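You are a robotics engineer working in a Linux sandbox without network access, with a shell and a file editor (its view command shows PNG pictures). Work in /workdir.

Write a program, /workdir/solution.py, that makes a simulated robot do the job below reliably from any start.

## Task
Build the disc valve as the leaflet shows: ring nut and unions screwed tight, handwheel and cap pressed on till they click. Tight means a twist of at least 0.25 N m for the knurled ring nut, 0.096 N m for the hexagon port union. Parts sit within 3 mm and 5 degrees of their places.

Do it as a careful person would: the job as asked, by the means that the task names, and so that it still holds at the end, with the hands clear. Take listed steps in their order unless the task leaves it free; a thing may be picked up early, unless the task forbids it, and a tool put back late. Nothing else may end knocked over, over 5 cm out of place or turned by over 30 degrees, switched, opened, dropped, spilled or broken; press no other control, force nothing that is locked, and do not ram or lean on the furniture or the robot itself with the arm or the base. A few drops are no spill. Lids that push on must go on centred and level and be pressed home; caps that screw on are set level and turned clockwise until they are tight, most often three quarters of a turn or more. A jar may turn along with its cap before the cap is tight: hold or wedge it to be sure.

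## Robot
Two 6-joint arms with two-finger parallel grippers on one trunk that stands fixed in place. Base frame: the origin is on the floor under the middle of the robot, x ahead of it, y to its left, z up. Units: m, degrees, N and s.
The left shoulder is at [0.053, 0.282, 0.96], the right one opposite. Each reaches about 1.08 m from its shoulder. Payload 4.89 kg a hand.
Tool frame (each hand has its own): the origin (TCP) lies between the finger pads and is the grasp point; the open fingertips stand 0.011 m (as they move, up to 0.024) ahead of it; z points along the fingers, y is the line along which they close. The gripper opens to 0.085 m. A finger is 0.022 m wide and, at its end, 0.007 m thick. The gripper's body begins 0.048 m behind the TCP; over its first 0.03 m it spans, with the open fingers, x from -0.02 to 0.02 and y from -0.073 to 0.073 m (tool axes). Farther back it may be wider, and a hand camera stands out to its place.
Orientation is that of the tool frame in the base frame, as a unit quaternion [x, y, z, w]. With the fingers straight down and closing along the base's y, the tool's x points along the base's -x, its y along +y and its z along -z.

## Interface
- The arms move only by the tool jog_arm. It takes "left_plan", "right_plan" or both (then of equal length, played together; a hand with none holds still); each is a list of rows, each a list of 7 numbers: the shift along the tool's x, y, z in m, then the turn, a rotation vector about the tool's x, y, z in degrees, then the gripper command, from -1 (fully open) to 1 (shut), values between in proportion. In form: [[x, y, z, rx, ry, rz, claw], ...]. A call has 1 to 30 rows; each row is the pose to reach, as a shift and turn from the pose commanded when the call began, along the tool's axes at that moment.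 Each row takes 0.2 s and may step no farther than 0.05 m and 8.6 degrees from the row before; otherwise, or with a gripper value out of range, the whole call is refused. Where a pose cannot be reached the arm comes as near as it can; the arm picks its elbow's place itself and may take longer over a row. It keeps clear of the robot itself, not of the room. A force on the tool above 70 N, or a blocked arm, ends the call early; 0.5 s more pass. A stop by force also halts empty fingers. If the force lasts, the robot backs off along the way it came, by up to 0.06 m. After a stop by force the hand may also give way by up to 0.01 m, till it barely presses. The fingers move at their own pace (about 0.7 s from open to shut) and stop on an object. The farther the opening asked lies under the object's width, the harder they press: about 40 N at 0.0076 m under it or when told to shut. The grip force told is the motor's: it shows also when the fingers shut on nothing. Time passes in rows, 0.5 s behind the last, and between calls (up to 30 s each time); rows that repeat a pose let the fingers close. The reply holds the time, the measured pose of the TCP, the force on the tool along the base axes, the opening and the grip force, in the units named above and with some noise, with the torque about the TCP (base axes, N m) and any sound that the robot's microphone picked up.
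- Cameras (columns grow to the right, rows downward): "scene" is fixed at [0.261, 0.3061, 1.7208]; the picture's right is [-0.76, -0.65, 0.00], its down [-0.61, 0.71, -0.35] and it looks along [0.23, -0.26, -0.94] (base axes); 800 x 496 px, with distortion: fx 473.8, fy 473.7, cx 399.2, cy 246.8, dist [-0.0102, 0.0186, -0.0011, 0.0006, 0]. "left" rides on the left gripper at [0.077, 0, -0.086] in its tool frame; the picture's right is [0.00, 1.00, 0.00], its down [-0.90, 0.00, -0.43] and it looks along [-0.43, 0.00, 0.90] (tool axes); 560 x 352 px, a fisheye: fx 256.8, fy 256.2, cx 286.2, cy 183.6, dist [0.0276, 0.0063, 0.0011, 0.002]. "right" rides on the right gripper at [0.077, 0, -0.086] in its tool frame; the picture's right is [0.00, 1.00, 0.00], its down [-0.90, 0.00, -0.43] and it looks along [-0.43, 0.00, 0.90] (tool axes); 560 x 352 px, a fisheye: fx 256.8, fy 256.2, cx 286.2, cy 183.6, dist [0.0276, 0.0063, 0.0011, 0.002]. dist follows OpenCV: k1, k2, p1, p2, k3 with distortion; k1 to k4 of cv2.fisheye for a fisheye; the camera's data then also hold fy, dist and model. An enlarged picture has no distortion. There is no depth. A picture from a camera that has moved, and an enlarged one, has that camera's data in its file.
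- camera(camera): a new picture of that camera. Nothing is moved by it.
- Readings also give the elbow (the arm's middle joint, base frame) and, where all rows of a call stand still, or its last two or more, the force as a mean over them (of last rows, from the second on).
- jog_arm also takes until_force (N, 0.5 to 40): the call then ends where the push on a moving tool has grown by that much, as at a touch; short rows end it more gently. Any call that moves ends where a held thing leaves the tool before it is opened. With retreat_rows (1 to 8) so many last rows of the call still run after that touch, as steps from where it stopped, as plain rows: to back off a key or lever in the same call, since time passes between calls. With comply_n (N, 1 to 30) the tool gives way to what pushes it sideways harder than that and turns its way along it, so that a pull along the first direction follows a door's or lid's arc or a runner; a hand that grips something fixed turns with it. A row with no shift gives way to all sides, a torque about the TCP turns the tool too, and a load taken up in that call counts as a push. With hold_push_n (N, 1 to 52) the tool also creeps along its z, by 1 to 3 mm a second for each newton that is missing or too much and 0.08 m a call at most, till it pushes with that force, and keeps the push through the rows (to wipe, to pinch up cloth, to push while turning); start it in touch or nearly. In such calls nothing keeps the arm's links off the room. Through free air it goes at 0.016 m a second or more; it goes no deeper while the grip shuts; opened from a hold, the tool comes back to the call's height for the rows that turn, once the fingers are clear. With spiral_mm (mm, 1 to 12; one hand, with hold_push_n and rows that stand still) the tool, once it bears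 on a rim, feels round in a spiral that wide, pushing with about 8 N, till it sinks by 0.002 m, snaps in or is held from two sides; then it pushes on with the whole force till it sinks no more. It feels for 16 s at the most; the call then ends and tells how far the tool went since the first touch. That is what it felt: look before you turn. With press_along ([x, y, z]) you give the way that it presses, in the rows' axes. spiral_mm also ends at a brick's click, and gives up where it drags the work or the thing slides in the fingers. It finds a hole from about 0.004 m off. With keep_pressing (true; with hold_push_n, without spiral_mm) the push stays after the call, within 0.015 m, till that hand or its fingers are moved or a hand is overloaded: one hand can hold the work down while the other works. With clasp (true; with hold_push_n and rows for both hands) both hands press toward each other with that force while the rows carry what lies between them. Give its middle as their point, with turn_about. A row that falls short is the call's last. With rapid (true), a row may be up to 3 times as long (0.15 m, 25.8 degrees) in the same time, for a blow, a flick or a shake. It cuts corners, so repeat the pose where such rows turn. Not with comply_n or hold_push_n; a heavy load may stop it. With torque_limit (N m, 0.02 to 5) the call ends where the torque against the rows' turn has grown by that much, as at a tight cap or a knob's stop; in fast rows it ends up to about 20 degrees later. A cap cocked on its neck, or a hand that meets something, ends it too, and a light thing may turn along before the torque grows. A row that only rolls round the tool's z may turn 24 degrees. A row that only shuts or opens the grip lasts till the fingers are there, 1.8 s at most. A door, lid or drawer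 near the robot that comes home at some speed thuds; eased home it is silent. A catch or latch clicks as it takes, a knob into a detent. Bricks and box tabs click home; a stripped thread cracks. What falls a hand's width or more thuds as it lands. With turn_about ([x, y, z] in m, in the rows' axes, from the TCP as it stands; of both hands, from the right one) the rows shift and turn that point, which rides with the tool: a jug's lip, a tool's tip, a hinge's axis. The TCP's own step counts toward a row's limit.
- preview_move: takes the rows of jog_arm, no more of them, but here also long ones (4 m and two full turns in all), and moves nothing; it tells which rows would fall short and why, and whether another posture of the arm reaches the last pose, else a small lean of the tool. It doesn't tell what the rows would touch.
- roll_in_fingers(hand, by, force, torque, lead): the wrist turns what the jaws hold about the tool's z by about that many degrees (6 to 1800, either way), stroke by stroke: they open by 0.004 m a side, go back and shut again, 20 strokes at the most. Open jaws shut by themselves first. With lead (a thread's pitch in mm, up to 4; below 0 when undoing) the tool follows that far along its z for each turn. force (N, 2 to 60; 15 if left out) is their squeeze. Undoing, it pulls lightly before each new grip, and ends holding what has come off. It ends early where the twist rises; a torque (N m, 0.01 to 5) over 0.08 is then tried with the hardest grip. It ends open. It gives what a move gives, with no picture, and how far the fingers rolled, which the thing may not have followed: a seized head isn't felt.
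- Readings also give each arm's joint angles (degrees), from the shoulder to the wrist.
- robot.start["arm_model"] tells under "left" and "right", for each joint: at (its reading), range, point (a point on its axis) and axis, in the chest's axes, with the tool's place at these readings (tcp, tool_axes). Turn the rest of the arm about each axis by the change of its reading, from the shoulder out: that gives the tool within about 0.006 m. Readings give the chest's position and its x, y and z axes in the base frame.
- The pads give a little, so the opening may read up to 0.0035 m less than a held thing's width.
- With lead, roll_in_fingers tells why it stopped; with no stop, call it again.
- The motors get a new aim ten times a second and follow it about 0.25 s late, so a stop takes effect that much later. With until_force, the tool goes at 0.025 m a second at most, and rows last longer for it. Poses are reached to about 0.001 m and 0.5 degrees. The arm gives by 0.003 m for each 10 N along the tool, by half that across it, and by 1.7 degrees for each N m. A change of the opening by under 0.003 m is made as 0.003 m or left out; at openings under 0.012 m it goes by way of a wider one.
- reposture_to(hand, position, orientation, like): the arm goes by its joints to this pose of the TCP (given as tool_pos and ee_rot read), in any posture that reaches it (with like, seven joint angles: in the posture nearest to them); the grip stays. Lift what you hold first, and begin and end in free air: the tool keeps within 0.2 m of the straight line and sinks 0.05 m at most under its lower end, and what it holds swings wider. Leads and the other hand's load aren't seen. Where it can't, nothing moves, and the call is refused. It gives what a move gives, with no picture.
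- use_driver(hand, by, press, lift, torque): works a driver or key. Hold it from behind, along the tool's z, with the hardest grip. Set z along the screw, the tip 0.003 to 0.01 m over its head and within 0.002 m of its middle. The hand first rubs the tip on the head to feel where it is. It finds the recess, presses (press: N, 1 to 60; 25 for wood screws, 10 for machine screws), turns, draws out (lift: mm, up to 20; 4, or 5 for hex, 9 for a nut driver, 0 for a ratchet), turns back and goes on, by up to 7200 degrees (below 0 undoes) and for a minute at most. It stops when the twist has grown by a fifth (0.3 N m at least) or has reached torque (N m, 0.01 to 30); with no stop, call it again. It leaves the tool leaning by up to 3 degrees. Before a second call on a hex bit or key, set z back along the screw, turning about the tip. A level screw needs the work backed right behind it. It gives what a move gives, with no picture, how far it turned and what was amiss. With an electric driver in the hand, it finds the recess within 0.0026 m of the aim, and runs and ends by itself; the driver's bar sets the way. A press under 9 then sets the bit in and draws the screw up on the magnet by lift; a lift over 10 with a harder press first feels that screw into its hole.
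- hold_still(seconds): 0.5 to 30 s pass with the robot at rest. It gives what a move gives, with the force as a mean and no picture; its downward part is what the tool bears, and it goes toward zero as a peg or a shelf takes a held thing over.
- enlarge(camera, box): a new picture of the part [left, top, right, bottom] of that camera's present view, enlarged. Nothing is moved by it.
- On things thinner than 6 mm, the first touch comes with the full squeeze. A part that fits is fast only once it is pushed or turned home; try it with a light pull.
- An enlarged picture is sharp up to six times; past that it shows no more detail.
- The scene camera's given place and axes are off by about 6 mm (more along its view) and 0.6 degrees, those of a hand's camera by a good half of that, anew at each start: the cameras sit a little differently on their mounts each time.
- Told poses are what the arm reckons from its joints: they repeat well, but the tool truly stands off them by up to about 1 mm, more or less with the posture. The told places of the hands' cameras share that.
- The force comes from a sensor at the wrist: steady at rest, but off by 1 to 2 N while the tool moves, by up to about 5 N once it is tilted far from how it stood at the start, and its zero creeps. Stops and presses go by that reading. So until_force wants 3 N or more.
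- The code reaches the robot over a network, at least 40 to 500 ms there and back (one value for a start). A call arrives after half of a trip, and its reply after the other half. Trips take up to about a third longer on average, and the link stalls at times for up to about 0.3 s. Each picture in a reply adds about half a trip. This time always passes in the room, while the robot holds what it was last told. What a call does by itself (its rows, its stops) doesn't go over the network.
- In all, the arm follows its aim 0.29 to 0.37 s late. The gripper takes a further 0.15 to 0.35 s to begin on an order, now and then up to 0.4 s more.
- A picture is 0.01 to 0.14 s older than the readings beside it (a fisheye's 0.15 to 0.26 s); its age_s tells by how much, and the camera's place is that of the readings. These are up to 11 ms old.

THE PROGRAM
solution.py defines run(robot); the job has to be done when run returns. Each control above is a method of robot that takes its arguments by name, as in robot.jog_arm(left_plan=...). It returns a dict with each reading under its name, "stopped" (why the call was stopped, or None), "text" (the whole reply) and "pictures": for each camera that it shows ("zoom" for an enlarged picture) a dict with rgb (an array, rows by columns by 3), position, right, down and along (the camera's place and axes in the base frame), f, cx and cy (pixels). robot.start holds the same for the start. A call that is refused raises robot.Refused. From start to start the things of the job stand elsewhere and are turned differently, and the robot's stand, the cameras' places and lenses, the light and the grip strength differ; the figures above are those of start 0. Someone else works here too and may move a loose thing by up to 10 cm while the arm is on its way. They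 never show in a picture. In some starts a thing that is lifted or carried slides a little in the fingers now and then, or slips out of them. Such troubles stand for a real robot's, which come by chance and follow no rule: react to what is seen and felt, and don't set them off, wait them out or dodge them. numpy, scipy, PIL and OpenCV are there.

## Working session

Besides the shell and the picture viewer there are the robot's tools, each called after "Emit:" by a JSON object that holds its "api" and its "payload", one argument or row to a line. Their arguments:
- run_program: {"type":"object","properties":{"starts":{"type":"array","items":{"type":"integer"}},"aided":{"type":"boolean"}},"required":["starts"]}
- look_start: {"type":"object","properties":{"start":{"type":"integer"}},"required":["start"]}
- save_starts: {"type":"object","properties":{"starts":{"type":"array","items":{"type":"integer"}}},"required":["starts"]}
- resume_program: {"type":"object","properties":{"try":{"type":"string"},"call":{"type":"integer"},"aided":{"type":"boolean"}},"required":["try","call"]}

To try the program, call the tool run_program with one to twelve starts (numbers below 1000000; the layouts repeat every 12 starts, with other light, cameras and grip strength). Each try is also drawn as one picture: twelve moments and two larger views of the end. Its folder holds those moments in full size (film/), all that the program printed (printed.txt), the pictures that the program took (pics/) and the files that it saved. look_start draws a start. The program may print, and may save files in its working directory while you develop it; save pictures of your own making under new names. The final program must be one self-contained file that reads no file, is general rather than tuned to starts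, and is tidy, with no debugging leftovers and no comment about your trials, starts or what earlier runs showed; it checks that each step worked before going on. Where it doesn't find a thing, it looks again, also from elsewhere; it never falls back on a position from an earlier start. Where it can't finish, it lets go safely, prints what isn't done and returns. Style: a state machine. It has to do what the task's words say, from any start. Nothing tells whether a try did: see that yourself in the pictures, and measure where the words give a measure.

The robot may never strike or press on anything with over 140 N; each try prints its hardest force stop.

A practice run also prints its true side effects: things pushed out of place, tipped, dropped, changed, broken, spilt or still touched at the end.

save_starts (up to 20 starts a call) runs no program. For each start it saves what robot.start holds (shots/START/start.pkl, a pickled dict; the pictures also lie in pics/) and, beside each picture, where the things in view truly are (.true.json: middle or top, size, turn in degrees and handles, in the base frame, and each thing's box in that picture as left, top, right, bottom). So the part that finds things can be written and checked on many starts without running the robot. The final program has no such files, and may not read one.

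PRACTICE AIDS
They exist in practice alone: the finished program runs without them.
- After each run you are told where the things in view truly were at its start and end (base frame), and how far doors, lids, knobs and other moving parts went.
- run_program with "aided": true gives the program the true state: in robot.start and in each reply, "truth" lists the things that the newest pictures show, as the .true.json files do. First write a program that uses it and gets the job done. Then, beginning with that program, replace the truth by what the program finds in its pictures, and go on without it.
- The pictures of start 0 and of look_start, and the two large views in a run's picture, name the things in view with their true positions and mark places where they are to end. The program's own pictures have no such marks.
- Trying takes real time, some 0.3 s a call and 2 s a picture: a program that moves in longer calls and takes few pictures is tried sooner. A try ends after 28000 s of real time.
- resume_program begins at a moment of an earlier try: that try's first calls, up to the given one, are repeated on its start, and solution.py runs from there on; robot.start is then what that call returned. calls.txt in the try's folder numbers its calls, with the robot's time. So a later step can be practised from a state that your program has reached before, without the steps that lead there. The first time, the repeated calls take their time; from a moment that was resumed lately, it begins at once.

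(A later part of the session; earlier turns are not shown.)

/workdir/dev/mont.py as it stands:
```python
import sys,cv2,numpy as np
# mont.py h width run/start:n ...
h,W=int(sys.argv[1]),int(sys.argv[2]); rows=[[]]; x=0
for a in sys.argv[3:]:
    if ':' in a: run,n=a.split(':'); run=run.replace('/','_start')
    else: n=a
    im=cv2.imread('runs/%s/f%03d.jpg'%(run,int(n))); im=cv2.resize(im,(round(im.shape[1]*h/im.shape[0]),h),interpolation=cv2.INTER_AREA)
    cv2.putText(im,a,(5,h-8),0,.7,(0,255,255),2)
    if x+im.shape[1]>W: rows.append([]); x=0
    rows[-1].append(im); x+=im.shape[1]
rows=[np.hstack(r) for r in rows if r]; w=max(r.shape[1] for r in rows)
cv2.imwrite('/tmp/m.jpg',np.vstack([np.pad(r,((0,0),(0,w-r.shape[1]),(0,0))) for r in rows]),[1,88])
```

```bash
cd /workdir; cat runs/031_start68/log.txt | head -150; cat dev/hook.py; cat dev/mk.sh; cat dev/rp.py
```

```text
   0.0 == find_body seat call 0 real 0 rss 126
  10.1     stock eaflet 68, e body 60, e case 68,  board 56,  board 52, dwheel LOST, bonnet LOST,  gauge LOST, ng nut LOST, seat LOST, pindle LOST, earing LOST,  gauge LOST, cap LOST,  union LOST,  union LOST
  10.1     f001
  10.1 == make_room seat call 6 real 39 rss 168
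  21.9 == calibrate seat call 7 real 50 rss 168
  25.4     calibrate 0.65 [0.7 2.7 2.5] f002
  29.0     calibrate 0.65 [0.5 2.5 3.8] f003
  33.2     calibrate 0.67 [-0.1  2.6  1.9] f004
  39.1     calibrate 0.69 [0.7 9.1 2.6] f005
  47.8     calibrate 0.67 [-5.5  4.5  3. ] f006
  47.8     mount [ 79.5   1.6 -87.8] [ 504.5 -350.8  740.1] rms 0.12
  47.8 == survey seat call 17 real 99 rss 182
  58.7     stock eaflet 58, e body 71, e case 83,  board 65,  board 46, dwheel 54, bonnet 56,  gauge 54, ng nut 72, seat 62, pindle 43, earing 59,  gauge 45, cap 53,  union 34,  union 33
  58.7     f007
  58.7 == confirm seat call 27 real 148 rss 366
  81.3     close 0.50 f008 moved [ 0.4 -0.4 -0.7] tilt 90 foot -0.6  true d[ 0.3 -0.1  0.5] tilt 90
  81.3 == confirm seat call 31 real 176 rss 367
  91.8     close 0.47 f009 moved [ 3.9  0.3 -1. ] tilt 90 foot -0.7  true d[0.4 0.1 0.4] tilt 90
  91.8 == inspect seat call 35 real 192 rss 367
 100.5     close 0.66 f010 moved [-0.9 -0.7  0.3] tilt 0 foot 15.9  true d[-0.  -0.3  0.1] tilt 0
 100.5     plan w36+14 lean 0 fit
 100.5 == pick seat call 39 real 205 rss 367
 104.4     pick 0.79 [0.2 0.4 0.2] f011
 108.0     feel False [-0.2 -0.3  0.2] F [ 0.6 -0.4  1.1]
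 110.1 == place seat call 44 real 219 rss 367
 114.6     held True 0.58 f012 [-0.2 -0.1  0.1] 0.4 deg w 35.8  true d[0.6 0.4 0.4] tilt 0
 114.6     body True 0.59 f013 [ 0.1 -0.1  0.1] 1.7  true d[-0.3  0.   0.1] tilt 0
 120.5    ! jog_arm stopped in row 6 (right hand): the held thing left the tool; the commanded pose is now the measured one
 120.5     feel True [-0.3  0.   3.9] F [ 1.1 -1.1  2.4]
 120.5 TROUBLE the seat has left the fingers
 120.5 == recover seat call 49 real 242 rss 367
 125.2 == survey seat call 52 real 249 rss 367
 135.2     stock eaflet 59, e body 72, e case 84,  board 68,  board 51, dwheel 54, bonnet 56,  gauge 45, ng nut 77, pindle 50, earing 61,  gauge 44, cap 52,  union 34,  union 38
 135.2     f014
 135.2 == check seat call 62 real 279 rss 481
 144.5     body True 0.67 f015 [0.8 0.6 0. ] 0.4  true d[-0.6  0.1  0.1] tilt 0
 144.5     part False 0.28 f016 [-0.4 -0.1 25.9] tilt 0.2 spin 1  true d[-1.  -0.  -1.9] tilt 18
 144.5     part False 0.34 f017 [-0.3  0.1 25.5] tilt 0.1 spin 4  true d[-0.9  0.1 -2.3] tilt 18
 144.5 == inspect seat call 66 real 297 rss 481
 151.7     close 0.62 f018 moved [-0.   0.3 -7. ] tilt 19 foot 22.1  true d[-0.6  0.3 -0.6] tilt 18
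 151.7 TROUBLE the seat cannot be grasped where it lies
 151.7 == recover seat call 70 real 363 rss 491
 185.0 == survey seat call 72 real 383 rss 491
 194.8     stock eaflet 59, e body 71, e case 82,  board 69,  board 52, dwheel 53, bonnet 56,  gauge 44, ng nut 71, pindle 40, earing 59,  gauge 43, cap 50,  union 36,  union 33, seat 53
 194.8     f019
 194.8 == inspect seat call 82 real 407 rss 491
 206.2     close 0.56 f020 moved [ 0.4  0.2 -0.5] tilt 18 foot 22.5  true d[-0.4  0.2 -0.3] tilt 18
 206.2 TROUBLE the seat cannot be grasped where it lies
 206.2 == recover seat call 86 real 470 rss 491
 239.4 == survey seat call 88 real 494 rss 491
 248.4     stock eaflet 59, e body 71, e case 83,  board 69,  board 52, dwheel 55, bonnet 56,  gauge 43, ng nut 84, pindle 46, earing 61,  gauge 40, cap 52,  union 37,  union 33, seat 56
 248.4     f021
 248.4 == inspect seat call 98 real 519 rss 521
 259.7     close 0.57 f022 moved [ 0.2  0.4 -0.4] tilt 18 foot 22.6  true d[-0.5  0.3 -0.2] tilt 18
 259.7 TROUBLE the seat cannot be grasped where it lies
 259.7 == recover seat call 102 real 582 rss 522
 293.1 == survey seat call 104 real 608 rss 522
 301.9     stock eaflet 58, e body 71, e case 83,  board 69,  board 52, dwheel 55, bonnet 53,  gauge 42, ng nut 83, pindle 46, earing 60,  gauge 43, cap 51,  union 35,  union 32, seat 56
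 301.9     f023
 301.9 == inspect seat call 114 real 632 rss 522
 313.6     close 0.58 f024 moved [ 0.4  0.2 -0.5] tilt 18 foot 22.5  true d[-0.4  0.1 -0.3] tilt 18
 313.6 TROUBLE the seat cannot be grasped where it lies
 313.6 == recover seat call 118 real 697 rss 522
 347.0 == survey seat call 120 real 727 rss 522
 356.0     stock eaflet 58, e body 71, e case 82,  board 69,  board 52, dwheel 53, bonnet 56,  gauge 41, ng nut 84, pindle 40, earing 60,  gauge 41, cap 53,  union 36,  union 32, seat 62
 356.0     f025
 356.0 == inspect seat call 130 real 751 rss 522
 367.1     close 0.57 f026 moved [-0.3  0.5 -0.4] tilt 18 foot 22.7  true d[-0.4  0.3 -0.1] tilt 18
 367.1 TROUBLE the seat cannot be grasped where it lies
 367.1 == recover seat call 134 real 812 rss 523
 400.3 == survey seat call 136 real 839 rss 523
 409.2     stock eaflet 58, e body 71, e case 82,  board 69,  board 52, dwheel 54, bonnet 55,  gauge 42, ng nut 83, pindle 47, earing 61,  gauge 48, cap 50,  union 36,  union 33, seat 59
 409.2     f027
 409.2 == inspect seat call 146 real 862 rss 523
 420.7     close 0.57 f028 moved [0.5 0.  0.6] tilt 18 foot 23.3  true d[-0.5  0.   0.5] tilt 18
 420.7 TROUBLE the seat cannot be grasped where it lies
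 420.7 == recover seat call 150 real 921 rss 523
 453.9 == survey seat call 152 real 949 rss 523
 462.9     stock eaflet 57, e body 71, e case 83,  board 69,  board 53, dwheel 54, bonnet 56,  gauge 42, ng nut 84, pindle 47, earing 59,  gauge 40, cap 47,  union 36,  union 32, seat 55
 462.9     f029
 462.9 == inspect seat call 162 real 972 rss 523
 473.9     close 0.59 f030 moved [ 0.5  0.2 -0.1] tilt 18 foot 22.8  true d[-0.5  0.1 -0. ] tilt 18
 473.9 TROUBLE the seat cannot be grasped where it lies
 473.9 == recover seat call 166 real 1037 rss 523
 507.2 == survey seat call 168 real 1071 rss 523
 516.2     stock eaflet 58, e body 72, e case 83,  board 69,  board 51, dwheel 54, bonnet 57,  gauge 42, ng nut 80, pindle 49, earing 58,  gauge 43, cap 52,  union 36,  union 33, seat 56
 516.2     f031
 516.2 == inspect seat call 178 real 1096 rss 523
 527.0     close 0.60 f032 moved [ 0.7  0.4 -0.3] tilt 18 foot 22.2  true d[-0.3  0.4 -0.6] tilt 18
 527.0 TROUBLE the seat cannot be grasped where it lies
 527.0 == recover seat call 182 real 1155 rss 523
 560.3 == survey seat call 184 real 1184 rss 523
 569.1     stock eaflet 59, e body 72, e case 82,  board 69,  board 53, dwheel 55, bonnet 57,  gauge 41, ng nut 84, pindle 47, earing 59,  gauge 42, cap 50,  union 36,  union 33, seat 66
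 569.1     f033
 569.1 == inspect seat call 194 real 1209 rss 523
 580.4     close 0.59 f034 moved [-0.3  0.5 -0.3] tilt 18 foot 22.7  true d[-0.4  0.2 -0.1] tilt 18
 580.4 TROUBLE the seat cannot be grasped where it lies
 580.4 == recover seat call 198 real 1273 rss 523
 613.7 == survey seat call 200 real 1310 rss 523
 622.6     stock eaflet 59, e body 72, e case 83,  board 70,  board 52, dwheel 55, bonnet 56,  gauge 44, ng nut 81, pindle 49, earing 61,  gauge 41, cap 53,  union 35,  union 34, seat 64
 622.6     f035
 622.6 == inspect seat call 210 real 1338 rss 523
 633.8     close 0.61 f036 moved [-0.3  0.4 -0.5] tilt 18 foot 22.7  true d[-0.5  0.2 -0.1] tilt 18
 633.8 TROUBLE the seat cannot be grasped where it lies
 633.8 == recover seat call 214 real 1400 rss 523
 667.2 == survey seat call 216 real 1425 rss 523
 676.1     stock eaflet 58, e body 71, e case 84,  board 69,  board 53, dwheel 54, bonnet 57,  gauge 44, ng nut 84, pindle 46, earing 60,  gauge 40, cap 52,  union 34,  union 32, seat 63
 676.1     f037
 676.1 == inspect seat call 226 real 1447 rss 526
 688.2     close 0.57 f038 moved [-0.1  0.6 -0.9] tilt 18 foot 22.2  true d[-0.2  0.4 -0.6] tilt 18
 688.2 TROUBLE the seat cannot be grasped where it lies
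 688.2 == recover seat call 230 real 1508 rss 527
 721.5 == survey seat call 232 real 1539 rss 527
 730.3     stock eaflet 57, e body 71, e case 82,  board 68,  board 52, dwheel 54, bonnet 53,  gauge 42, ng nut 84, pindle 46, earing 61,  gauge 39, cap 53,  union 37,  union 34, seat 66
 730.3     f039
 730.3 == inspect seat call 242 real 1569 rss 527
 741.6     close 0.60 f040 moved [-0.3  0.6 -0.5] tilt 18 foot 22.8  true d[-0.5  0.2 -0. ] tilt 18
 741.6 TROUBLE the seat cannot be grasped where it lies
 741.6 == recover seat call 246 real 1638 rss 527
 774.9 == survey seat call 248 real 1670 rss 527
 783.7     stock eaflet 58, e body 71, e case 82,  board 69,  board 51, dwheel 54, bonnet 54,  gauge 52, ng nut 85, pindle 48, earing 60,  gauge 40, cap 53,  union 36,  union 34, seat 61
 783.7     f041
 783.7 == inspect seat call 258 real 1697 rss 527
 794.8     close 0.59 f042 moved [-0.5  0.5 -0.8] tilt 18 foot 22.6  true d[-0.7  0.2 -0.2] tilt 18
 794.8 TROUBLE the seat cannot be grasped where it lies
 794.8 == recover seat call 262 real 1751 rss 527
 828.2 == survey seat call 264 real 1782 rss 527
 836.9     stock eaflet 59, e body 71, e case 83,  board 68,  board 52, dwheel 54, bonnet 55,  gauge 46, ng nut 79, pindle 45, earing 60,  gauge 44, cap 57,  union 35,  union 34, seat 66
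 836.9     f043
 836.9 == inspect seat call 274 real 1809 rss 527
 846.7     close 0.58 f044 moved [-0.5  0.6 -0.5] tilt 18 foot 22.8  true d[-0.6  0.2 -0. ] tilt 18
 846.7 TROUBLE the seat cannot be grasped where it lies
 846.7 == recover seat call 278 real 1860 rss 528
 880.0 == survey seat call 280 real 1890 rss 528
 888.8     stock eaflet 57, e body 71, e case 82,  board 68,  board 52, dwheel 54, bonnet 55,  gauge 44, ng nut 84, pindle 45, earing 58,  gauge 40, cap 52,  union 35,  union 33, seat 67
 888.8     f045
 888.8 == inspect seat call 290 real 1912 rss 528
 899.1     close 0.58 f046 moved [-0.3  0.6 -0.5] tilt 18 foot 22.6  true d[-0.4  0.2 -0.2] tilt 18
 899.1 TROUBLE the seat cannot be grasped where it lies
 899.1 == recover seat call 294 real 1966 rss 528
 932.4 == survey seat call 296 real 1992 rss 528
 941.2     stock eaflet 58, e body 72, e case 84,  board 70,  board 52, dwheel 54, bonnet 53,  gauge 45, ng nut 85, pindle 42, earing 58,  gauge 40, cap 52,  union 35,  union 33, seat 61
 941.2     f047
 941.2 == inspect seat call 306 real 2016 rss 528
 952.1     close 0.52 f048 moved [-0.5  0.3  0.4] tilt 18 foot 23.6  true d[-0.7 -0.1  0.8] tilt 18
 952.1 TROUBLE the seat cannot be grasped where it lies
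 952.1 == recover seat call 310 real 2080 rss 528
 985.4 == survey seat call 312 real 2110 rss 528
 994.2     stock eaflet 59, e body 71, e case 83,  board 68,  board 52, dwheel 54, bonnet 54,  gauge 45, ng nut 84, pindle 49, earing 59,  gauge 40, cap 54,  union 36,  union 34, seat 65
 994.2     f049


# ================= DEV HOOKS =================
import pickle,time,os,resource,sys
np.set_printoptions(precision=1,suppress=True,linewidth=200)
_KINDS={k.name:k for k in FIXTURES+SMALL_THINGS}; _KINDS['wall']=Kind('wall',WALL); _SHAPES={id(k.shape):k.name for k in _KINDS.values()}
_G=dict(calls=0,clock=0,n=0,truth={},job=None,t0=time.time()); _LOG=open('log.txt','w',buffering=1)
_TN={'seat':'white valve seat','spindle':'slotted valve spindle','bearing':'bronze thrust bearing','bonnet':'brass valve bonnet','ring nut':'knurled ring nut','handwheel':'red valve handwheel','cap':'white handwheel cap','port union':'hexagon port union','valve body':'blue valve body'}
def _log(*a): print('%6.1f'%_G['clock'],*a,file=_LOG)
class _Spy:
    def __init__(s,r): s.r=r; s.start=r.start; s.Refused=r.Refused
    def __getattr__(s,n):
        f=getattr(s.r,n)
        def g(**k):
            r=f(**k); _G['calls']+=1; _G['clock']=r.get('clock',_G['clock'])
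            for t in r.get('truth',[]): _G['truth'].setdefault(t['name'],{})[_G['calls']]=[u for u in r['truth'] if u['name']==t['name']]
            ex=[l for l in r.get('text','').split('\n') if l.startswith('heard')]
            if r.get('stopped') or ex: _log('   !',n,(r.get('stopped') or '')[:110],*ex)
            return r
        return g
class _P(pickle.Pickler):
    def persistent_id(s,o):
        if isinstance(o,Kind): return ('k',o.name)
        if id(o) in _SHAPES: return ('s',_SHAPES[id(o)])
        if isinstance(o,_Spy): return ('r',)
        if isinstance(o,type) and o.__name__ in _CL: return ('c',o.__name__)
_CL=('Pose','Job','Hand','Linkage','Bench','Thing','Planner','Grasp','Balls','Gripper','Slab')
def _enc(o,memo):
    if isinstance(o,Kind): return ('@k',o.name)
    if id(o) in _SHAPES: return ('@s',_SHAPES[id(o)])
    if isinstance(o,_Spy): return ('@r',)
    if type(o).__name__ in _CL:
        if id(o) not in memo: memo[id(o)]=None; memo[id(o)]=(type(o).__name__,{k:_enc(v,memo) for k,v in vars(o).items() if k!='lens'})
        return ('@o',id(o))
    if type(o) in (list,tuple): return type(o)(_enc(v,memo) for v in o)
    return o
def _dec(o,memo,made,spy):
    if type(o) is tuple and o and isinstance(o[0],str) and o[0][:1]=='@':
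        if o[0]=='@k': return _KINDS[o[1]]
        if o[0]=='@s': return _KINDS[o[1]].shape
        if o[0]=='@r': return spy
        if o[1] not in made:
            c,d=memo[o[1]]; x=made[o[1]]=object.__new__(globals()[c]); vars(x).update({k:_dec(v,memo,made,spy) for k,v in d.items()})
        return made[o[1]]
    if type(o) in (list,tuple): return type(o)(_dec(v,memo,made,spy) for v in o)
    return o
def _err(kind,mid):
    T=_G['truth'].get(_TN.get(kind.name),{}).get(_G['calls'])
    if not T: return ''
    t=min(T,key=lambda t:norm(mid-t['centre'])); return ' true d%s tilt %s'%((mid-t['centre'])*1000,t['tilt'])
def _draw(views,shape,pose,others,tag):
    ims=[]
    for v in views:
        im=np.ascontiguousarray(v.rgb[...,::-1]).clip(0,255).astype(np.uint8); pts,n=v.visible_edges(shape,pose,others)
        if len(pts):
            _,w=v.match(pts,n,1.5)
            for p,k in zip(v.project(pts),w): cv2.circle(im,tuple(np.round(p*16).astype(int)),12,(0,255,0) if k>0.3 else (255,0,255),-1,cv2.LINE_AA,4)
        ims.append(im)
    im=np.hstack(ims); cv2.putText(im,tag,(5,22),0,.6,(0,255,255),2); _G['n']+=1; cv2.imwrite('f%03d.jpg'%_G['n'],im,[1,80]); return 'f%03d'%_G['n']
_last=[None]; _bf=best_fit; _rf=refine
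def best_fit(shape,guesses,views,blurs,slack,others=()):
    r=_bf(shape,guesses,views,blurs,slack,others); _last[0]=(views,shape,r[0],others,r[1])
    if sys._getframe(1).f_code.co_name=='calibrate': _log('    calibrate %.2f'%r[1],(r[0].p-guesses[0].p)*1000,_draw(views,shape,r[0],others,'%.2f'%r[1]))
    return r
def refine(shape,pose,views,blurs,slack,others=()):
    r=_rf(shape,pose,views,blurs,slack,others); _last[0]=(views,shape,r[0],others,r[1])
    if sys._getframe(1).f_code.co_name in('pick',):
        _log('   ',sys._getframe(1).f_code.co_name,'%.2f'%r[1],(r[0].p-pose.p)*1000,_draw(views,shape,r[0],others,'%.2f'%r[1]))
    return r
def _wrap(c,n,after):
    f=getattr(c,n)
    def g(s,*a,**k):
        pre=getattr(getattr(s,'hand',None),'held',None),getattr(getattr(s,'body',None),'pose',None)
        r=f(s,*a,**k); after(s,r,pre,*a); return r
    g.__name__=n; setattr(c,n,g)
def _pic(tag): v,sh,p,o,sc=_last[0]; return '%.2f '%sc+_draw(v,sh,p,o,tag+' %.2f'%sc)
_wrap(Bench,'follow_body',lambda s,r,pre,*a:_log('    body',r,_pic('body'),(_last[0][2].p-pre[1].p)*1000,'%.1f'%heading(_last[0][2].R[:,0]),_err(BODY,s.body.pose.p+.019*UP)))
def _fp(s,r,pre,part,*a):
    P=s.body.pose.inv@_last[0][2]; _log('    part',r,_pic(part.kind.name),P.p*1000,'tilt %.1f spin %.0f'%(angle(P.z,UP),heading(P.R[:,0])),_err(part.kind,_last[0][2]@part.shape.middle))
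_wrap(Bench,'follow_part',_fp)
_wrap(Bench,'close_fit',lambda s,r,pre,t,views,*a:_log('    close %.2f'%r[1],_draw(views,t.shape,r[0],s.solids(t),'close %.2f'%r[1]),'moved',(r[0]@t.shape.middle-t.middle)*1000,'tilt %.0f foot %.1f'%(angle(r[0].z,UP),((r[0]@t.shape.skin)[:,2].min()-s.top)*1000),_err(t.kind,r[0]@t.shape.middle)))
def _ih(s,r,pre):
    h=s.hand; m=h.load.middle; v,sh,_,o,_=_last[0]; _last[0]=(v,sh,h.held,o,_rf(sh,h.held,v,[.25],[.01]*6)[1]); _log('    held',r,_pic('held'),(h.held@m-pre[0]@m)*1000,'%.1f deg w %.1f'%(angle(h.held.z,pre[0].z),h.opening*1000),_err(s.kind,h.pose@h.held@m))
_wrap(Job,'look_in_hand',_ih)
def _ts(s,r,pre,views,c,reach,kinds,*a):
    if kinds is SUPPORTS or kinds is FIXTURES and len(views)>1: return
    _G['v']=views
    _log('    stock',', '.join('%s %s'%(t.kind.name[-6:],'%.0f'%(t.score*100) if t.pose else 'LOST') for t in s.loose))
    im=np.ascontiguousarray(views[0].rgb[...,::-1]).clip(0,255).astype(np.uint8)
    for t in s.loose:
        if t.pose:
            for p in views[0].project(views[0].visible_edges(t.shape,t.pose,())[0]): cv2.circle(im,tuple(np.round(p*16).astype(int)),10,(0,255,0),-1,cv2.LINE_AA,4)
    _G['n']+=1; cv2.imwrite('f%03d.jpg'%_G['n'],im,[1,80]); _log('    f%03d'%_G['n'])
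_wrap(Bench,'take_stock',_ts)
_wrap(Bench,'suspect',lambda s,r,pre,t,views,*a:_log('    suspect',t.pose and ('%.2f'%t.score,t.middle*1000,round(angle(t.pose.z,UP)),_err(t.kind,t.middle),_draw(views[:1],t.shape,t.pose,(),'suspect'))))
def _pl(s,r,pre,t,site): g=r[0]; _log('    plan w%.0f+%.0f lean %.0f'%(g.width*1e3,(g.opening-g.width)*1e3,angle(g.tool.z,-UP)),'fit' if r[1] is None else 'rest tilt %.0f'%angle(r[1].z,UP))
_wrap(Planner,'plan',_pl)
_wrap(Hand,'feel_towards',lambda s,r,pre,goal,f:_log('    feel',r,(s.pose.p-goal.p)*1000,'F',s.force))
_pl0=Hand.play
def _play(s,poses,**o):
    y=s.yaw; r=_pl0(s,poses,**o); who=sys._getframe(1).f_code.co_name
    if 'hold_push_n' in o or who=='twist_to': _log('    %s'%who,r,'yaw %.1f>%.1f z %.1f F'%(y,s.yaw,(s.pose.p[2]-.74)*1000),s.force,'T %.3f w %.1f'%(s.twist,s.opening*1000))
    elif not r and 'until_force' not in o: _log('    short',who,sys._getframe(2).f_code.co_name,np.array(poses[-1].gap(s.pose))*[1000,1])
    return r
Hand.play=_play
_sm=solve_mount
def solve_mount(*a):
    r=_sm(*a); _log('    mount',r[0].p*1000,r[1].p*1000,'rms %.2f'%r[2]); return r
def _state(n):
    f=getattr(Job,n)
    def g(s):
        if n not in('choose',):
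            _log('==',n,s.todo[0][0].name if s.todo else '','call',_G['calls'],'real %.0f'%(time.time()-_G['t0']),'rss %d'%(resource.getrusage(0).ru_maxrss/1024))
            if s.calibrated:
                memo={}; root=_enc(s,memo); os.makedirs('st',exist_ok=True); pickle.dump((n,root,memo,_G['n']),open('st_%04d.pkl'%_G['calls'],'wb'))
        try: return f(s)
        except Trouble as e: _log('TROUBLE',e); raise
    g.__name__=n; setattr(Job,n,g)
for _n in 'find_body make_room calibrate survey choose confirm inspect pick set_down place check screw line_up tighten press recover finish give_up'.split(): _state(_n)
def run(robot):
    spy=_Spy(robot)
    if robot.start.get('clock',1)>0 and RESUME:
        n,root,memo,_G['n']=pickle.load(open('/workdir/runs/%s/st_%04d.pkl'%RESUME,'rb')); _G['calls']=RESUME[1]
        job=_dec(root,memo,{},spy); D=spy.r.camera(camera=job.hand.side)['pictures'][job.hand.side]; _G['calls']+=1
        for h in job.hands: h.lens=D
        if not hasattr(job,'helper'):
            job.helper=[h for h in job.hands if h is not job.hand][0]; job.way_back=None; n={'tighten':'line_up'}.get(n,n); job.visits.clear()
        for h in job.hands: h.note(robot.start) if h.side+'_tool_pos' in robot.start else h.rest()
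        job.visits[n]=max(job.visits[n]-1,0); job.run(getattr(job,n))
    else: job=Job(spy); job.run(job.find_body)
    print('clock',_G['clock'],'calls',_G['calls'],'real %.0f'%(time.time()-_G['t0']),'rss %d'%(resource.getrusage(0).ru_maxrss/1024))
RESUME=None
#!/bin/sh
# mk.sh            -> dev build with hooks ; mk.sh final ; mk.sh RUN CALL -> resume build
cd /workdir
if [ "$1" = final ]; then cat src/*.py > solution.py; else cat src/*.py dev/hook.py > solution.py; fi
if [ -n "$2" ]; then echo "RESUME=('$1',$2)" >> solution.py; fi
python3 -m py_compile solution.py && wc -l solution.py
exec(open('/workdir/dev/data.py').read())
def replay(run,call):
    """job at that state, with snap/go replaced by the saved pictures"""
    C=[l.split() for l in open(f'/workdir/runs/{run}/calls.txt')]; enl=[int(c[0]) for c in C if c[-1]=='enlarge']; P=pics(run); assert len(P)==len(enl)
    queue=[p for e,p in zip(enl,P) if e>call]; job=state(run,call); h=job.hand
    def sync():
        h.pose=camera_of(queue[0])@h.told_mount.inv
    def snap(point,radius): sync(); return getpic(queue.pop(0))
    h.snap=snap; job.go=lambda goal: sync(); h.grip=lambda o: setattr(h,'opening',o)
    return job
def stock(b): return ', '.join('%s %s'%(KN[t.kind],'%.0f'%(t.score*100) if t.pose else 'LOST') for t in b.loose)
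def calls_of(run,name): return [int(c) for c in re.findall(r'== %s .*?call (\d+)'%name,open(f'/workdir/runs/{run}/log.txt').read())]
Thing.seen_at=None; Bench.black=None
Planner.caution=0.; Bench.walls=[]; Planner.tried=[]
Thing.doubtful=False
```

```bash
cd /workdir; python3 dev/mont.py 480 1600 031/68:11 12 13 14 15 16 17 18 19 20; ls runs/031_start68 | head -50; sed -n 40,70p runs/031_start68/calls.txt
```

```text
calls.txt
f001.jpg
f002.jpg
f003.jpg
f004.jpg
f005.jpg
f006.jpg
f007.jpg
f008.jpg
f009.jpg
f010.jpg
f011.jpg
f012.jpg
f013.jpg
f014.jpg
f015.jpg
f016.jpg
f017.jpg
f018.jpg
f019.jpg
f020.jpg
f021.jpg
f022.jpg
f023.jpg
f024.jpg
f025.jpg
f026.jpg
f027.jpg
f028.jpg
f029.jpg
f030.jpg
f031.jpg
f032.jpg
f033.jpg
f034.jpg
f035.jpg
f036.jpg
f037.jpg
f038.jpg
f039.jpg
f040.jpg
f041.jpg
f042.jpg
f043.jpg
f044.jpg
f045.jpg
f046.jpg
f047.jpg
f048.jpg
f049.jpg
40 102.7 s jog_arm
41 104.4 s jog_arm
42 104.5 s enlarge
43 108.0 s jog_arm
44 110.1 s jog_arm
45 114.6 s jog_arm
46 114.8 s enlarge
47 116.4 s enlarge
48 118.4 s jog_arm
49 120.5 s jog_arm
50 121.7 s hold_still
51 123.3 s jog_arm
52 125.2 s jog_arm
53 129.9 s jog_arm
54 130.1 s enlarge
55 130.3 s enlarge
56 130.6 s enlarge
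57 130.9 s enlarge
58 135.2 s jog_arm
59 135.3 s enlarge
60 135.6 s enlarge
61 135.8 s enlarge
62 136.1 s enlarge
63 144.5 s jog_arm
64 144.6 s enlarge
65 145.7 s enlarge
66 146.4 s enlarge
67 149.2 s jog_arm
68 149.4 s enlarge
69 151.7 s jog_arm
70 151.9 s enlarge
```

View /tmp/m.jpg

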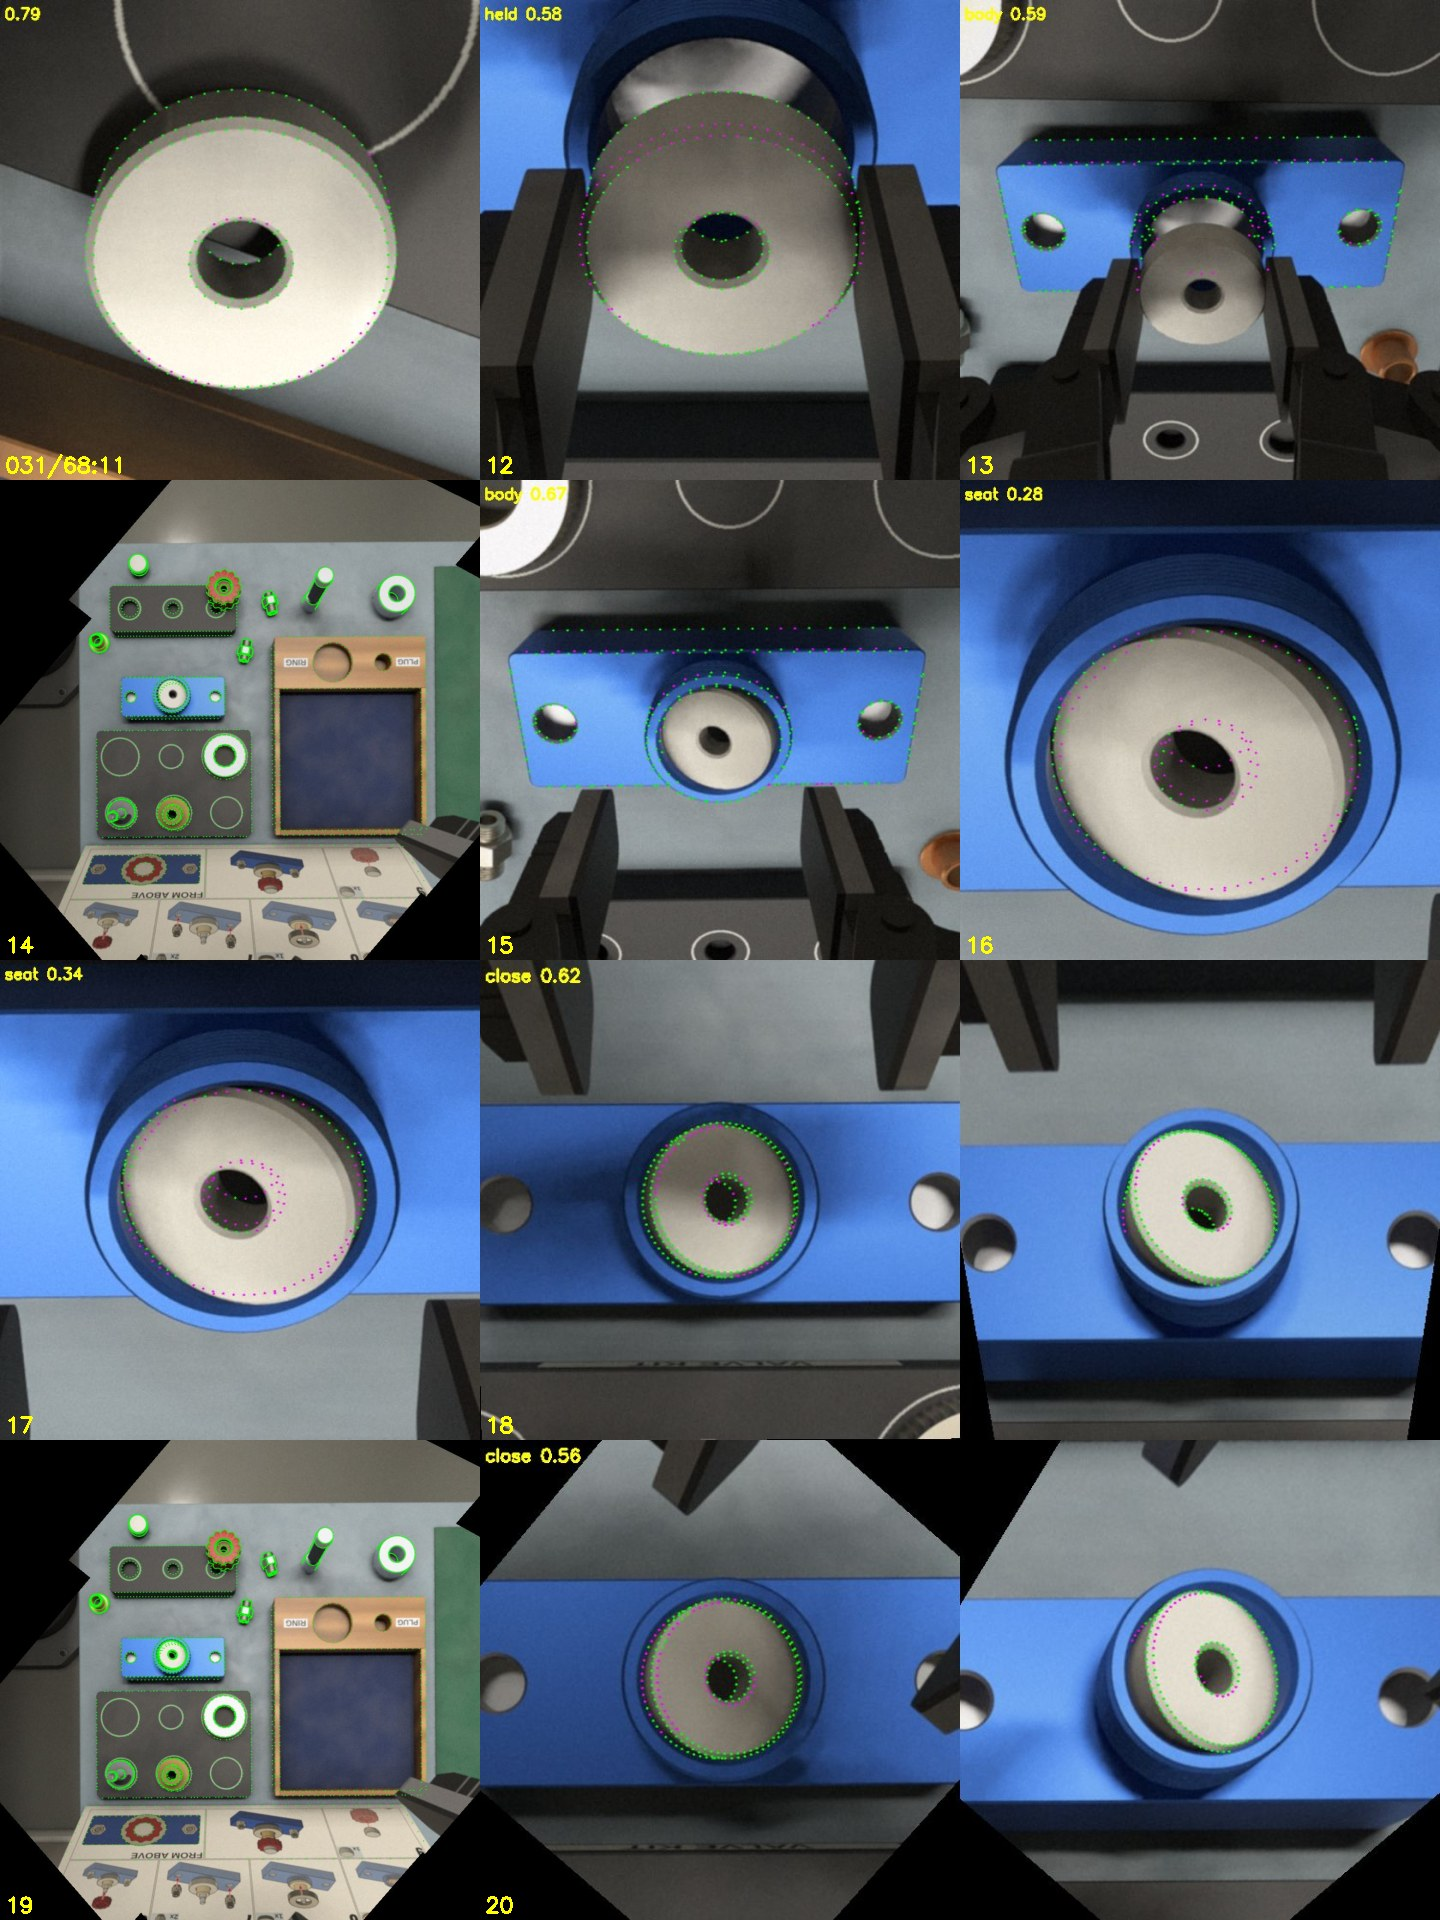

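```bash
cd /workdir; cat src/c_shapes.py; cat dev/ed.py
```

```text
# ---------------------------------------------------------------- shapes
# Every shape has a middle, a size (the radius of a ball round it), a signed distance to its
# surface, and the edges that a camera sees of it. Dimensions are given in mm.

def box_depth(points, half):
    """Signed distance to a box round the origin: below 0 inside."""
    q = np.abs(points) - half
    return np.linalg.norm(np.maximum(q, 0), axis=-1) + np.minimum(q.max(-1), 0)


def polyline(corners, spacing):
    """Points and tangents spread along a polyline."""
    corners = np.asarray(corners, float)
    legs = np.diff(corners, axis=0)
    ends = np.concatenate([[0], np.cumsum(np.linalg.norm(legs, axis=1))])
    count = max(2, round(ends[-1] / spacing))
    at = (np.arange(count) + 0.5) * ends[-1] / count
    leg = np.searchsorted(ends, at) - 1
    tangents = unit(legs[leg])
    return corners[leg] + tangents * (at - ends[leg])[:, None], tangents


def circle(radius, z, spacing, x=0.0, y=0.0):
    t = np.linspace(0, 2 * np.pi, max(12, round(2 * np.pi * radius / spacing)), endpoint=False)
    return (np.stack([x + radius * np.cos(t), y + radius * np.sin(t), z + 0 * t], 1),
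            np.stack([-np.sin(t), np.cos(t), 0 * t], 1))


def rectangle(x, y, z, spacing, rounded=0.0):
    """The straight sides of a level rectangle with these half sizes."""
    sides = [([rounded - x, s * y, z], [x - rounded, s * y, z]) for s in (-1, 1)]
    sides += [([s * x, rounded - y, z], [s * x, y - rounded, z]) for s in (-1, 1)]
    return join(polyline(side, spacing) for side in sides)


def join(curves):
    return tuple(np.concatenate(column) for column in zip(*curves))


class Turned:
    """A solid of revolution about z, from the (radius, height) corners of its section."""

    CELL, MARGIN = 0.2 * MM, 40 * MM
    period = 0.0

    def __init__(self, section, spacing=1.6, smooth=()):
        self.section = np.array(section, float) * MM
        self.spacing = spacing * MM
        self.radius, self.height = self.section.max(0)
        self.middle = np.array([0, 0, self.height / 2])
        self.size = math.hypot(self.radius, self.height / 2)
        rims = [circle(r, z, self.spacing) for r, z in self.section if r > 0]
        self.creases = join(circle(r, z, self.spacing) for k, (r, z) in enumerate(self.section)
                            if r > 0 and k not in smooth)
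        pairs = list(zip(self.section, np.roll(self.section, -1, 0)))
        self.walls = [(a[0], polyline([a[1] * UP, b[1] * UP], self.spacing)[0])
                      for a, b in pairs if a[0] == b[0] > 0 and b[1] - a[1] > 3 * MM]
        self.skin = join(rims)[0][::3]
        mask = np.zeros(self.cells(self.section.max(0) + self.MARGIN).astype(int)[::-1], np.uint8)
        cv2.fillPoly(mask, [np.round(self.cells(self.section) * 16).astype(np.int32)], 1, shift=4)
        self.field = (ndimage.distance_transform_edt(1 - mask) - ndimage.distance_transform_edt(mask)
                      + 0.5 + 0.5 * mask) * self.CELL

    def surface(self):
        """Points all over the solid, closely spaced."""
        closed = np.column_stack([np.vstack([self.section, self.section[:1]]), np.zeros(len(self.section) + 1)])
        rings = np.vstack([polyline(closed, 1.2 * MM)[0][:, :2], self.section])
        points = join(circle(r, z, 1.2 * MM) for r, z in rings)[0]
        return points[self.distance(points) < 0.4 * MM]

    def cells(self, radius_height):
        return (radius_height + [0, self.MARGIN]) / self.CELL

    def distance(self, points, inset=0.0):
        """Signed distance of points in the shape's frame; far away it is a lower bound."""
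        column = (np.hypot(points[..., 0], points[..., 1]) + inset) / self.CELL + 0.5
        row = (points[..., 2] + self.MARGIN) / self.CELL + 0.5
        return self.field[np.clip(row, 0, self.field.shape[0] - 1).astype(int),
                          np.minimum(column, self.field.shape[1] - 1).astype(int)]

    def edges(self, eye):
        """Points and tangents of the creases, and of the walls' outlines as seen from the eye."""
        curves = [self.creases]
        for radius, spine in self.walls:
            if radius < math.hypot(eye[0], eye[1]):
                spread = math.degrees(math.acos(radius / math.hypot(eye[0], eye[1])))
                for sign in (-1, 1):
                    foot = radius * level(heading(eye) + sign * spread)
                    curves.append((foot + spine, np.tile(UP, (len(spine), 1))))
        return join(curves)


class Union(Turned):
    """The port union: short thread below the hexagon, long thread above it, corners on x."""

    period, yaw_step = 60.0, 30.0
    FLAT, CORNER = 8.5 * MM, 9.8 * MM

    def __init__(self):
        super().__init__([(4, 0), (5.7, 0), (6.3, 0.6), (6.3, 5.3), (5.6, 5.8), (5.6, 7), (8.5, 7),
                          (9.8, 7.7), (9.8, 16.3), (8.5, 17), (6.3, 17), (6.3, 26.5), (5.7, 27),
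                          (4, 27), (3.5, 26.5), (3.5, 0.5)], 1.0, smooth=(2, 3, 4, 6, 7, 8, 9, 10))
        self.walls = [wall for wall in self.walls if wall[0] < self.FLAT]
        curves = [self.creases]
        across = np.linspace(-1, 1, 7)[:, None]
        for k in range(6):
            corner, out = self.CORNER * level(60 * k), level(60 * k + 30)
            curves.append(polyline([corner + 7.7 * MM * UP, corner + 16.3 * MM * UP], self.spacing))
            side = self.FLAT * out + across * np.cross(UP, out) * self.CORNER / 2
            curves += [polyline(side + (z + sag * across ** 2) * MM * UP, self.spacing)
                       for z, sag in ((7, 0.7), (17, -0.7))]
        self.creases = join(curves)
        self.skin = self.skin[self.distance(self.skin) < 0.5 * MM]

    def distance(self, points):
        flats = np.abs(points @ np.array([level(30), level(90), level(150)]).T).max(-1)
        return np.maximum(super().distance(points), flats - self.FLAT)


class Handwheel(Turned):
    """A drum with twelve lobes, a recess on top and a hole through it."""

    period, yaw_step = 30.0, 10.0

    def __init__(self):
        super().__init__([(5.6, 0), (21.4, 0), (22, 0.7), (22, 18.3), (21.4, 19), (10.95, 19),
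                          (10.15, 18.2), (10.15, 13), (4.6, 13), (4.6, 1)], smooth=(1, 2, 3, 4))
        t = np.linspace(0, 2 * np.pi, 289)
        rim = (self.radius - self.dent(t))[:, None] * np.stack([np.cos(t), np.sin(t), 0 * t], 1)
        self.creases = join([self.creases] + [polyline(rim + z * MM * UP, self.spacing) for z in (0.7, 18.3)])
        self.walls = []

    @staticmethod
    def dent(t):
        return 1.27 * MM * (1 - np.cos(12 * t))

    def distance(self, points):
        outer = np.hypot(points[..., 0], points[..., 1]) > 15 * MM
        return super().distance(points, outer * self.dent(np.arctan2(points[..., 1], points[..., 0])))


class Slab:
    """A box that stands on the plane z = 0, with rings and holes (x, y, radius) on its top."""

    period, yaw_step = 360.0, 4.0

    def __init__(self, length, width, height, rings=(), holes=()):
        self.half = np.array([length, width, height]) * MM / 2
        self.height, self.size = height * MM, norm(self.half)
        self.middle = self.half * UP
        self.holes = np.reshape(holes, (-1, 3)) * MM
        outline = [rectangle(*self.half[:2], z, 4 * MM, 5 * MM) for z in (0, self.height)]
        self.skin = join(outline)[0]
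        self.creases = join(outline + [circle(r * MM, self.height, 4 * MM, x * MM, y * MM)
                                       for x, y, r in (*rings, *holes)])

    def distance(self, points):
        depth = box_depth(points - self.middle, self.half)
        for x, y, radius in self.holes:
            depth = np.maximum(depth, radius - np.hypot(points[..., 0] - x, points[..., 1] - y))
        return depth

    def edges(self, eye):
        return self.creases


class Case(Slab):
    """The gauge case: a block with two pockets, and an open tray behind it."""

    TRAY, TRAY_HALF = np.array([0, 30, 30]) * MM, np.array([90, 90, 24]) * MM

    def __init__(self):
        super().__init__(192, 252, 26, holes=((-41.7, -93, 11), (22, -93, 25)))
        points, tangents = rectangle(*self.TRAY_HALF[:2], self.height, 4 * MM)
        self.creases = join([self.creases, (points + self.TRAY * [1, 1, 0], tangents)])

    def distance(self, points):
        return np.maximum(super().distance(points), -box_depth(points - self.TRAY, self.TRAY_HALF))


class Body(Slab):
    """The valve body: a block with a threaded collar round its bore and a port at each end."""

    period, PORT = 180.0, 54 * MM

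    def __init__(self):
        super().__init__(132, 50, 24)
        self.collar = Turned([(0, 0), (22.9, 0), (22.9, 24), (22.9, 37.3), (22.1, 38), (19.45, 38),
                              (18.25, 36.8), (18.25, 23.4), (18.25, 16), (0, 16)], 2.0, smooth=(1, 2))
        self.collar.walls = self.collar.walls[1:]
        sides = [(65.4, 24.4, 24), (66, 25, 23.4), (66, 25, 0.6)]
        curves = [rectangle(*np.array(side) * MM, 2.5 * MM, 5 * MM) for side in sides]
        curves += [circle(r * MM, z * MM, 1.6 * MM, x) for r, z in ((7.4, 24), (6.63, 23.2))
                   for x in (-self.PORT, self.PORT)]
        self.creases = join(curves)

    def distance(self, points):
        x, y, z = np.moveaxis(points, -1, 0)
        holes = np.minimum(np.hypot(x, y) - 20 * MM,
                           np.maximum(np.hypot(np.abs(x) - self.PORT, y) - 6.63 * MM, 14 * MM - z))
        block = np.maximum(super().distance(points) + 0.3 * MM, -holes)
        return np.minimum(block, self.collar.distance(points))

    def edges(self, eye):
        return join([self.creases, self.collar.edges(eye)])


class Leaflet:
    """The card that leans back from its foot on the x axis, and the room behind it."""

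    period, yaw_step, middle, size, height = 360.0, 2.0, np.array([0.1, 0.0, 0.0]), 0.5, 0.265
    CARD = Pose(turn([1, 0, 0], 60))

    def __init__(self):
        spacing = 8 * MM
        outline = polyline(np.array([[-210, 90, 0], [-210, 0, 0], [210, 0, 0], [210, 90, 0]]) * MM, 2 * spacing)
        panels = [polyline(np.array(line) * MM, 2 * spacing)
                  for line in ([[-200, 94.5, 0], [200, 94.5, 0]], [[51, 7, 0], [51, 94, 0]])]
        plan, tangents = join([rectangle(68.7 * MM, 25.8 * MM, 0, spacing), circle(27.5 * MM, 0, spacing),
                               circle(12.2 * MM, 0, spacing)])
        points, tangents = join([outline, *panels, (plan + [126.7 * MM, 45.3 * MM, 0], tangents)])
        self.creases = self.CARD @ points, self.CARD @ tangents
        self.skin = self.CARD @ (np.array([[x, y, 0] for x in (-210, 210) for y in (0, 306)]) * MM)

    def distance(self, points):
        x, y, z = np.moveaxis(points, -1, 0)
        return np.maximum.reduce([points @ self.CARD.z, np.abs(x) - 0.21, z - 0.265, y - 0.2])

    def edges(self, eye):
        return self.creases if angle(eye, self.CARD.z) < 75 else [column[:0] for column in self.creases]


class Balls:
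    """The links of an arm that stands still."""

    def __init__(self, centres, radii):
        self.centres, self.radii = centres, radii
        self.middle = centres.mean(0)
        self.size = (np.linalg.norm(centres - self.middle, axis=1) + radii).max()

    def distance(self, points):
        return (np.linalg.norm(points[..., None, :] - self.centres, axis=-1) - self.radii).min(-1)


def tip_reach(opening):
    """How far the fingertips stand ahead of the TCP at this opening."""
    return math.sqrt(0.0575 ** 2 - (opening / 2 - 0.0055) ** 2) - 0.033


class Gripper:
    """The hand at one opening, as boxes in the tool frame.

    skin holds points on their faces, and margins how much room each of these points wants.
    """

    middle, size = np.array([0.02, 0, -0.07]), 0.12

    def __init__(self, opening):
        g, t = opening / 2 / MM, tip_reach(opening) / MM
        swing = math.atan2(t + 33, g - 5.5) - math.atan2(44, 37) - 0.13
        crank = (30.6 + 32 * math.cos(swing), -83.5 + 32 * math.sin(swing))
        finger = [((g + 3.75, t), (g + 3.75, t - 40), 22, 7.5, 4, 0),
                  ((g + 11, t - 6.5), (g + 11, t - 45), 22, 7, 6, 0),
                  ((g + 1, t - 47), (g + 32, t - 51), 30, 14, 8, 1),
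                  ((g + 7.5, t - 44.5), (13, -82), 40, 14, 10, 2),
                  ((g + 25.5, t - 47), (crank[0] + 2, crank[1] - 7), 27, 15, 9, 2),
                  ((30.6, -83.5), crank, 27, 18, 12, 3)]
        self.boxes, self.skin, self.margins = [], np.zeros((0, 3)), np.zeros(0)
        for start, end, width, thickness, spacing, margin in finger:
            for mirror in (-1, 1):
                a, b = (np.array([0, mirror * y, z]) for y, z in (start, end))
                self.add(turn_onto(UP, a - b), (a + b) / 2, [width, thickness, norm(a - b)], spacing, margin)
        for centre, sizes, tilt in (((0, 0, -70), (34, 50, 44), 0), ((0, 0, -128), (76, 80, 80), 0),
                                    ((-45, 0, -102), (22, 34, 46), 0), ((81, 0, -99), (26, 30, 30), -25.5),
                                    ((54, 0, -114), (40, 20, 10), -25.5)):
            self.add(turn([0, 1, 0], tilt), np.array(centre), sizes, 12, 5)

    def add(self, R, centre, sizes, spacing, margin):
        frame, half = Pose(R, centre * MM), np.array(sizes) * MM / 2
        lines = [np.linspace(-1, 1, math.ceil(size / spacing) + 1) for size in sizes]
        grid = np.stack(np.meshgrid(*lines), -1).reshape(-1, 3)
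        points = frame @ (grid[np.abs(grid).max(1) == 1] * half)
        self.boxes.append((frame.inv, half))
        self.skin = np.vstack([self.skin, points])
        self.margins = np.append(self.margins, np.full(len(points), margin * MM))

    def distance(self, points):
        return np.min([box_depth(inverse @ points, half) for inverse, half in self.boxes], axis=0)


@functools.lru_cache(maxsize=None)
def gripper_of(half_millimetres):
    return Gripper(half_millimetres * MM / 2)


def gripper(opening):
    return gripper_of(round(2 * opening / MM))
def sub(p,*pairs):
    s=open('/workdir/'+p).read()
    for a,b in pairs:
        assert s.count(a)==1,(p,a,s.count(a)); s=s.replace(a,b)
    open('/workdir/'+p,'w').write(s)
```

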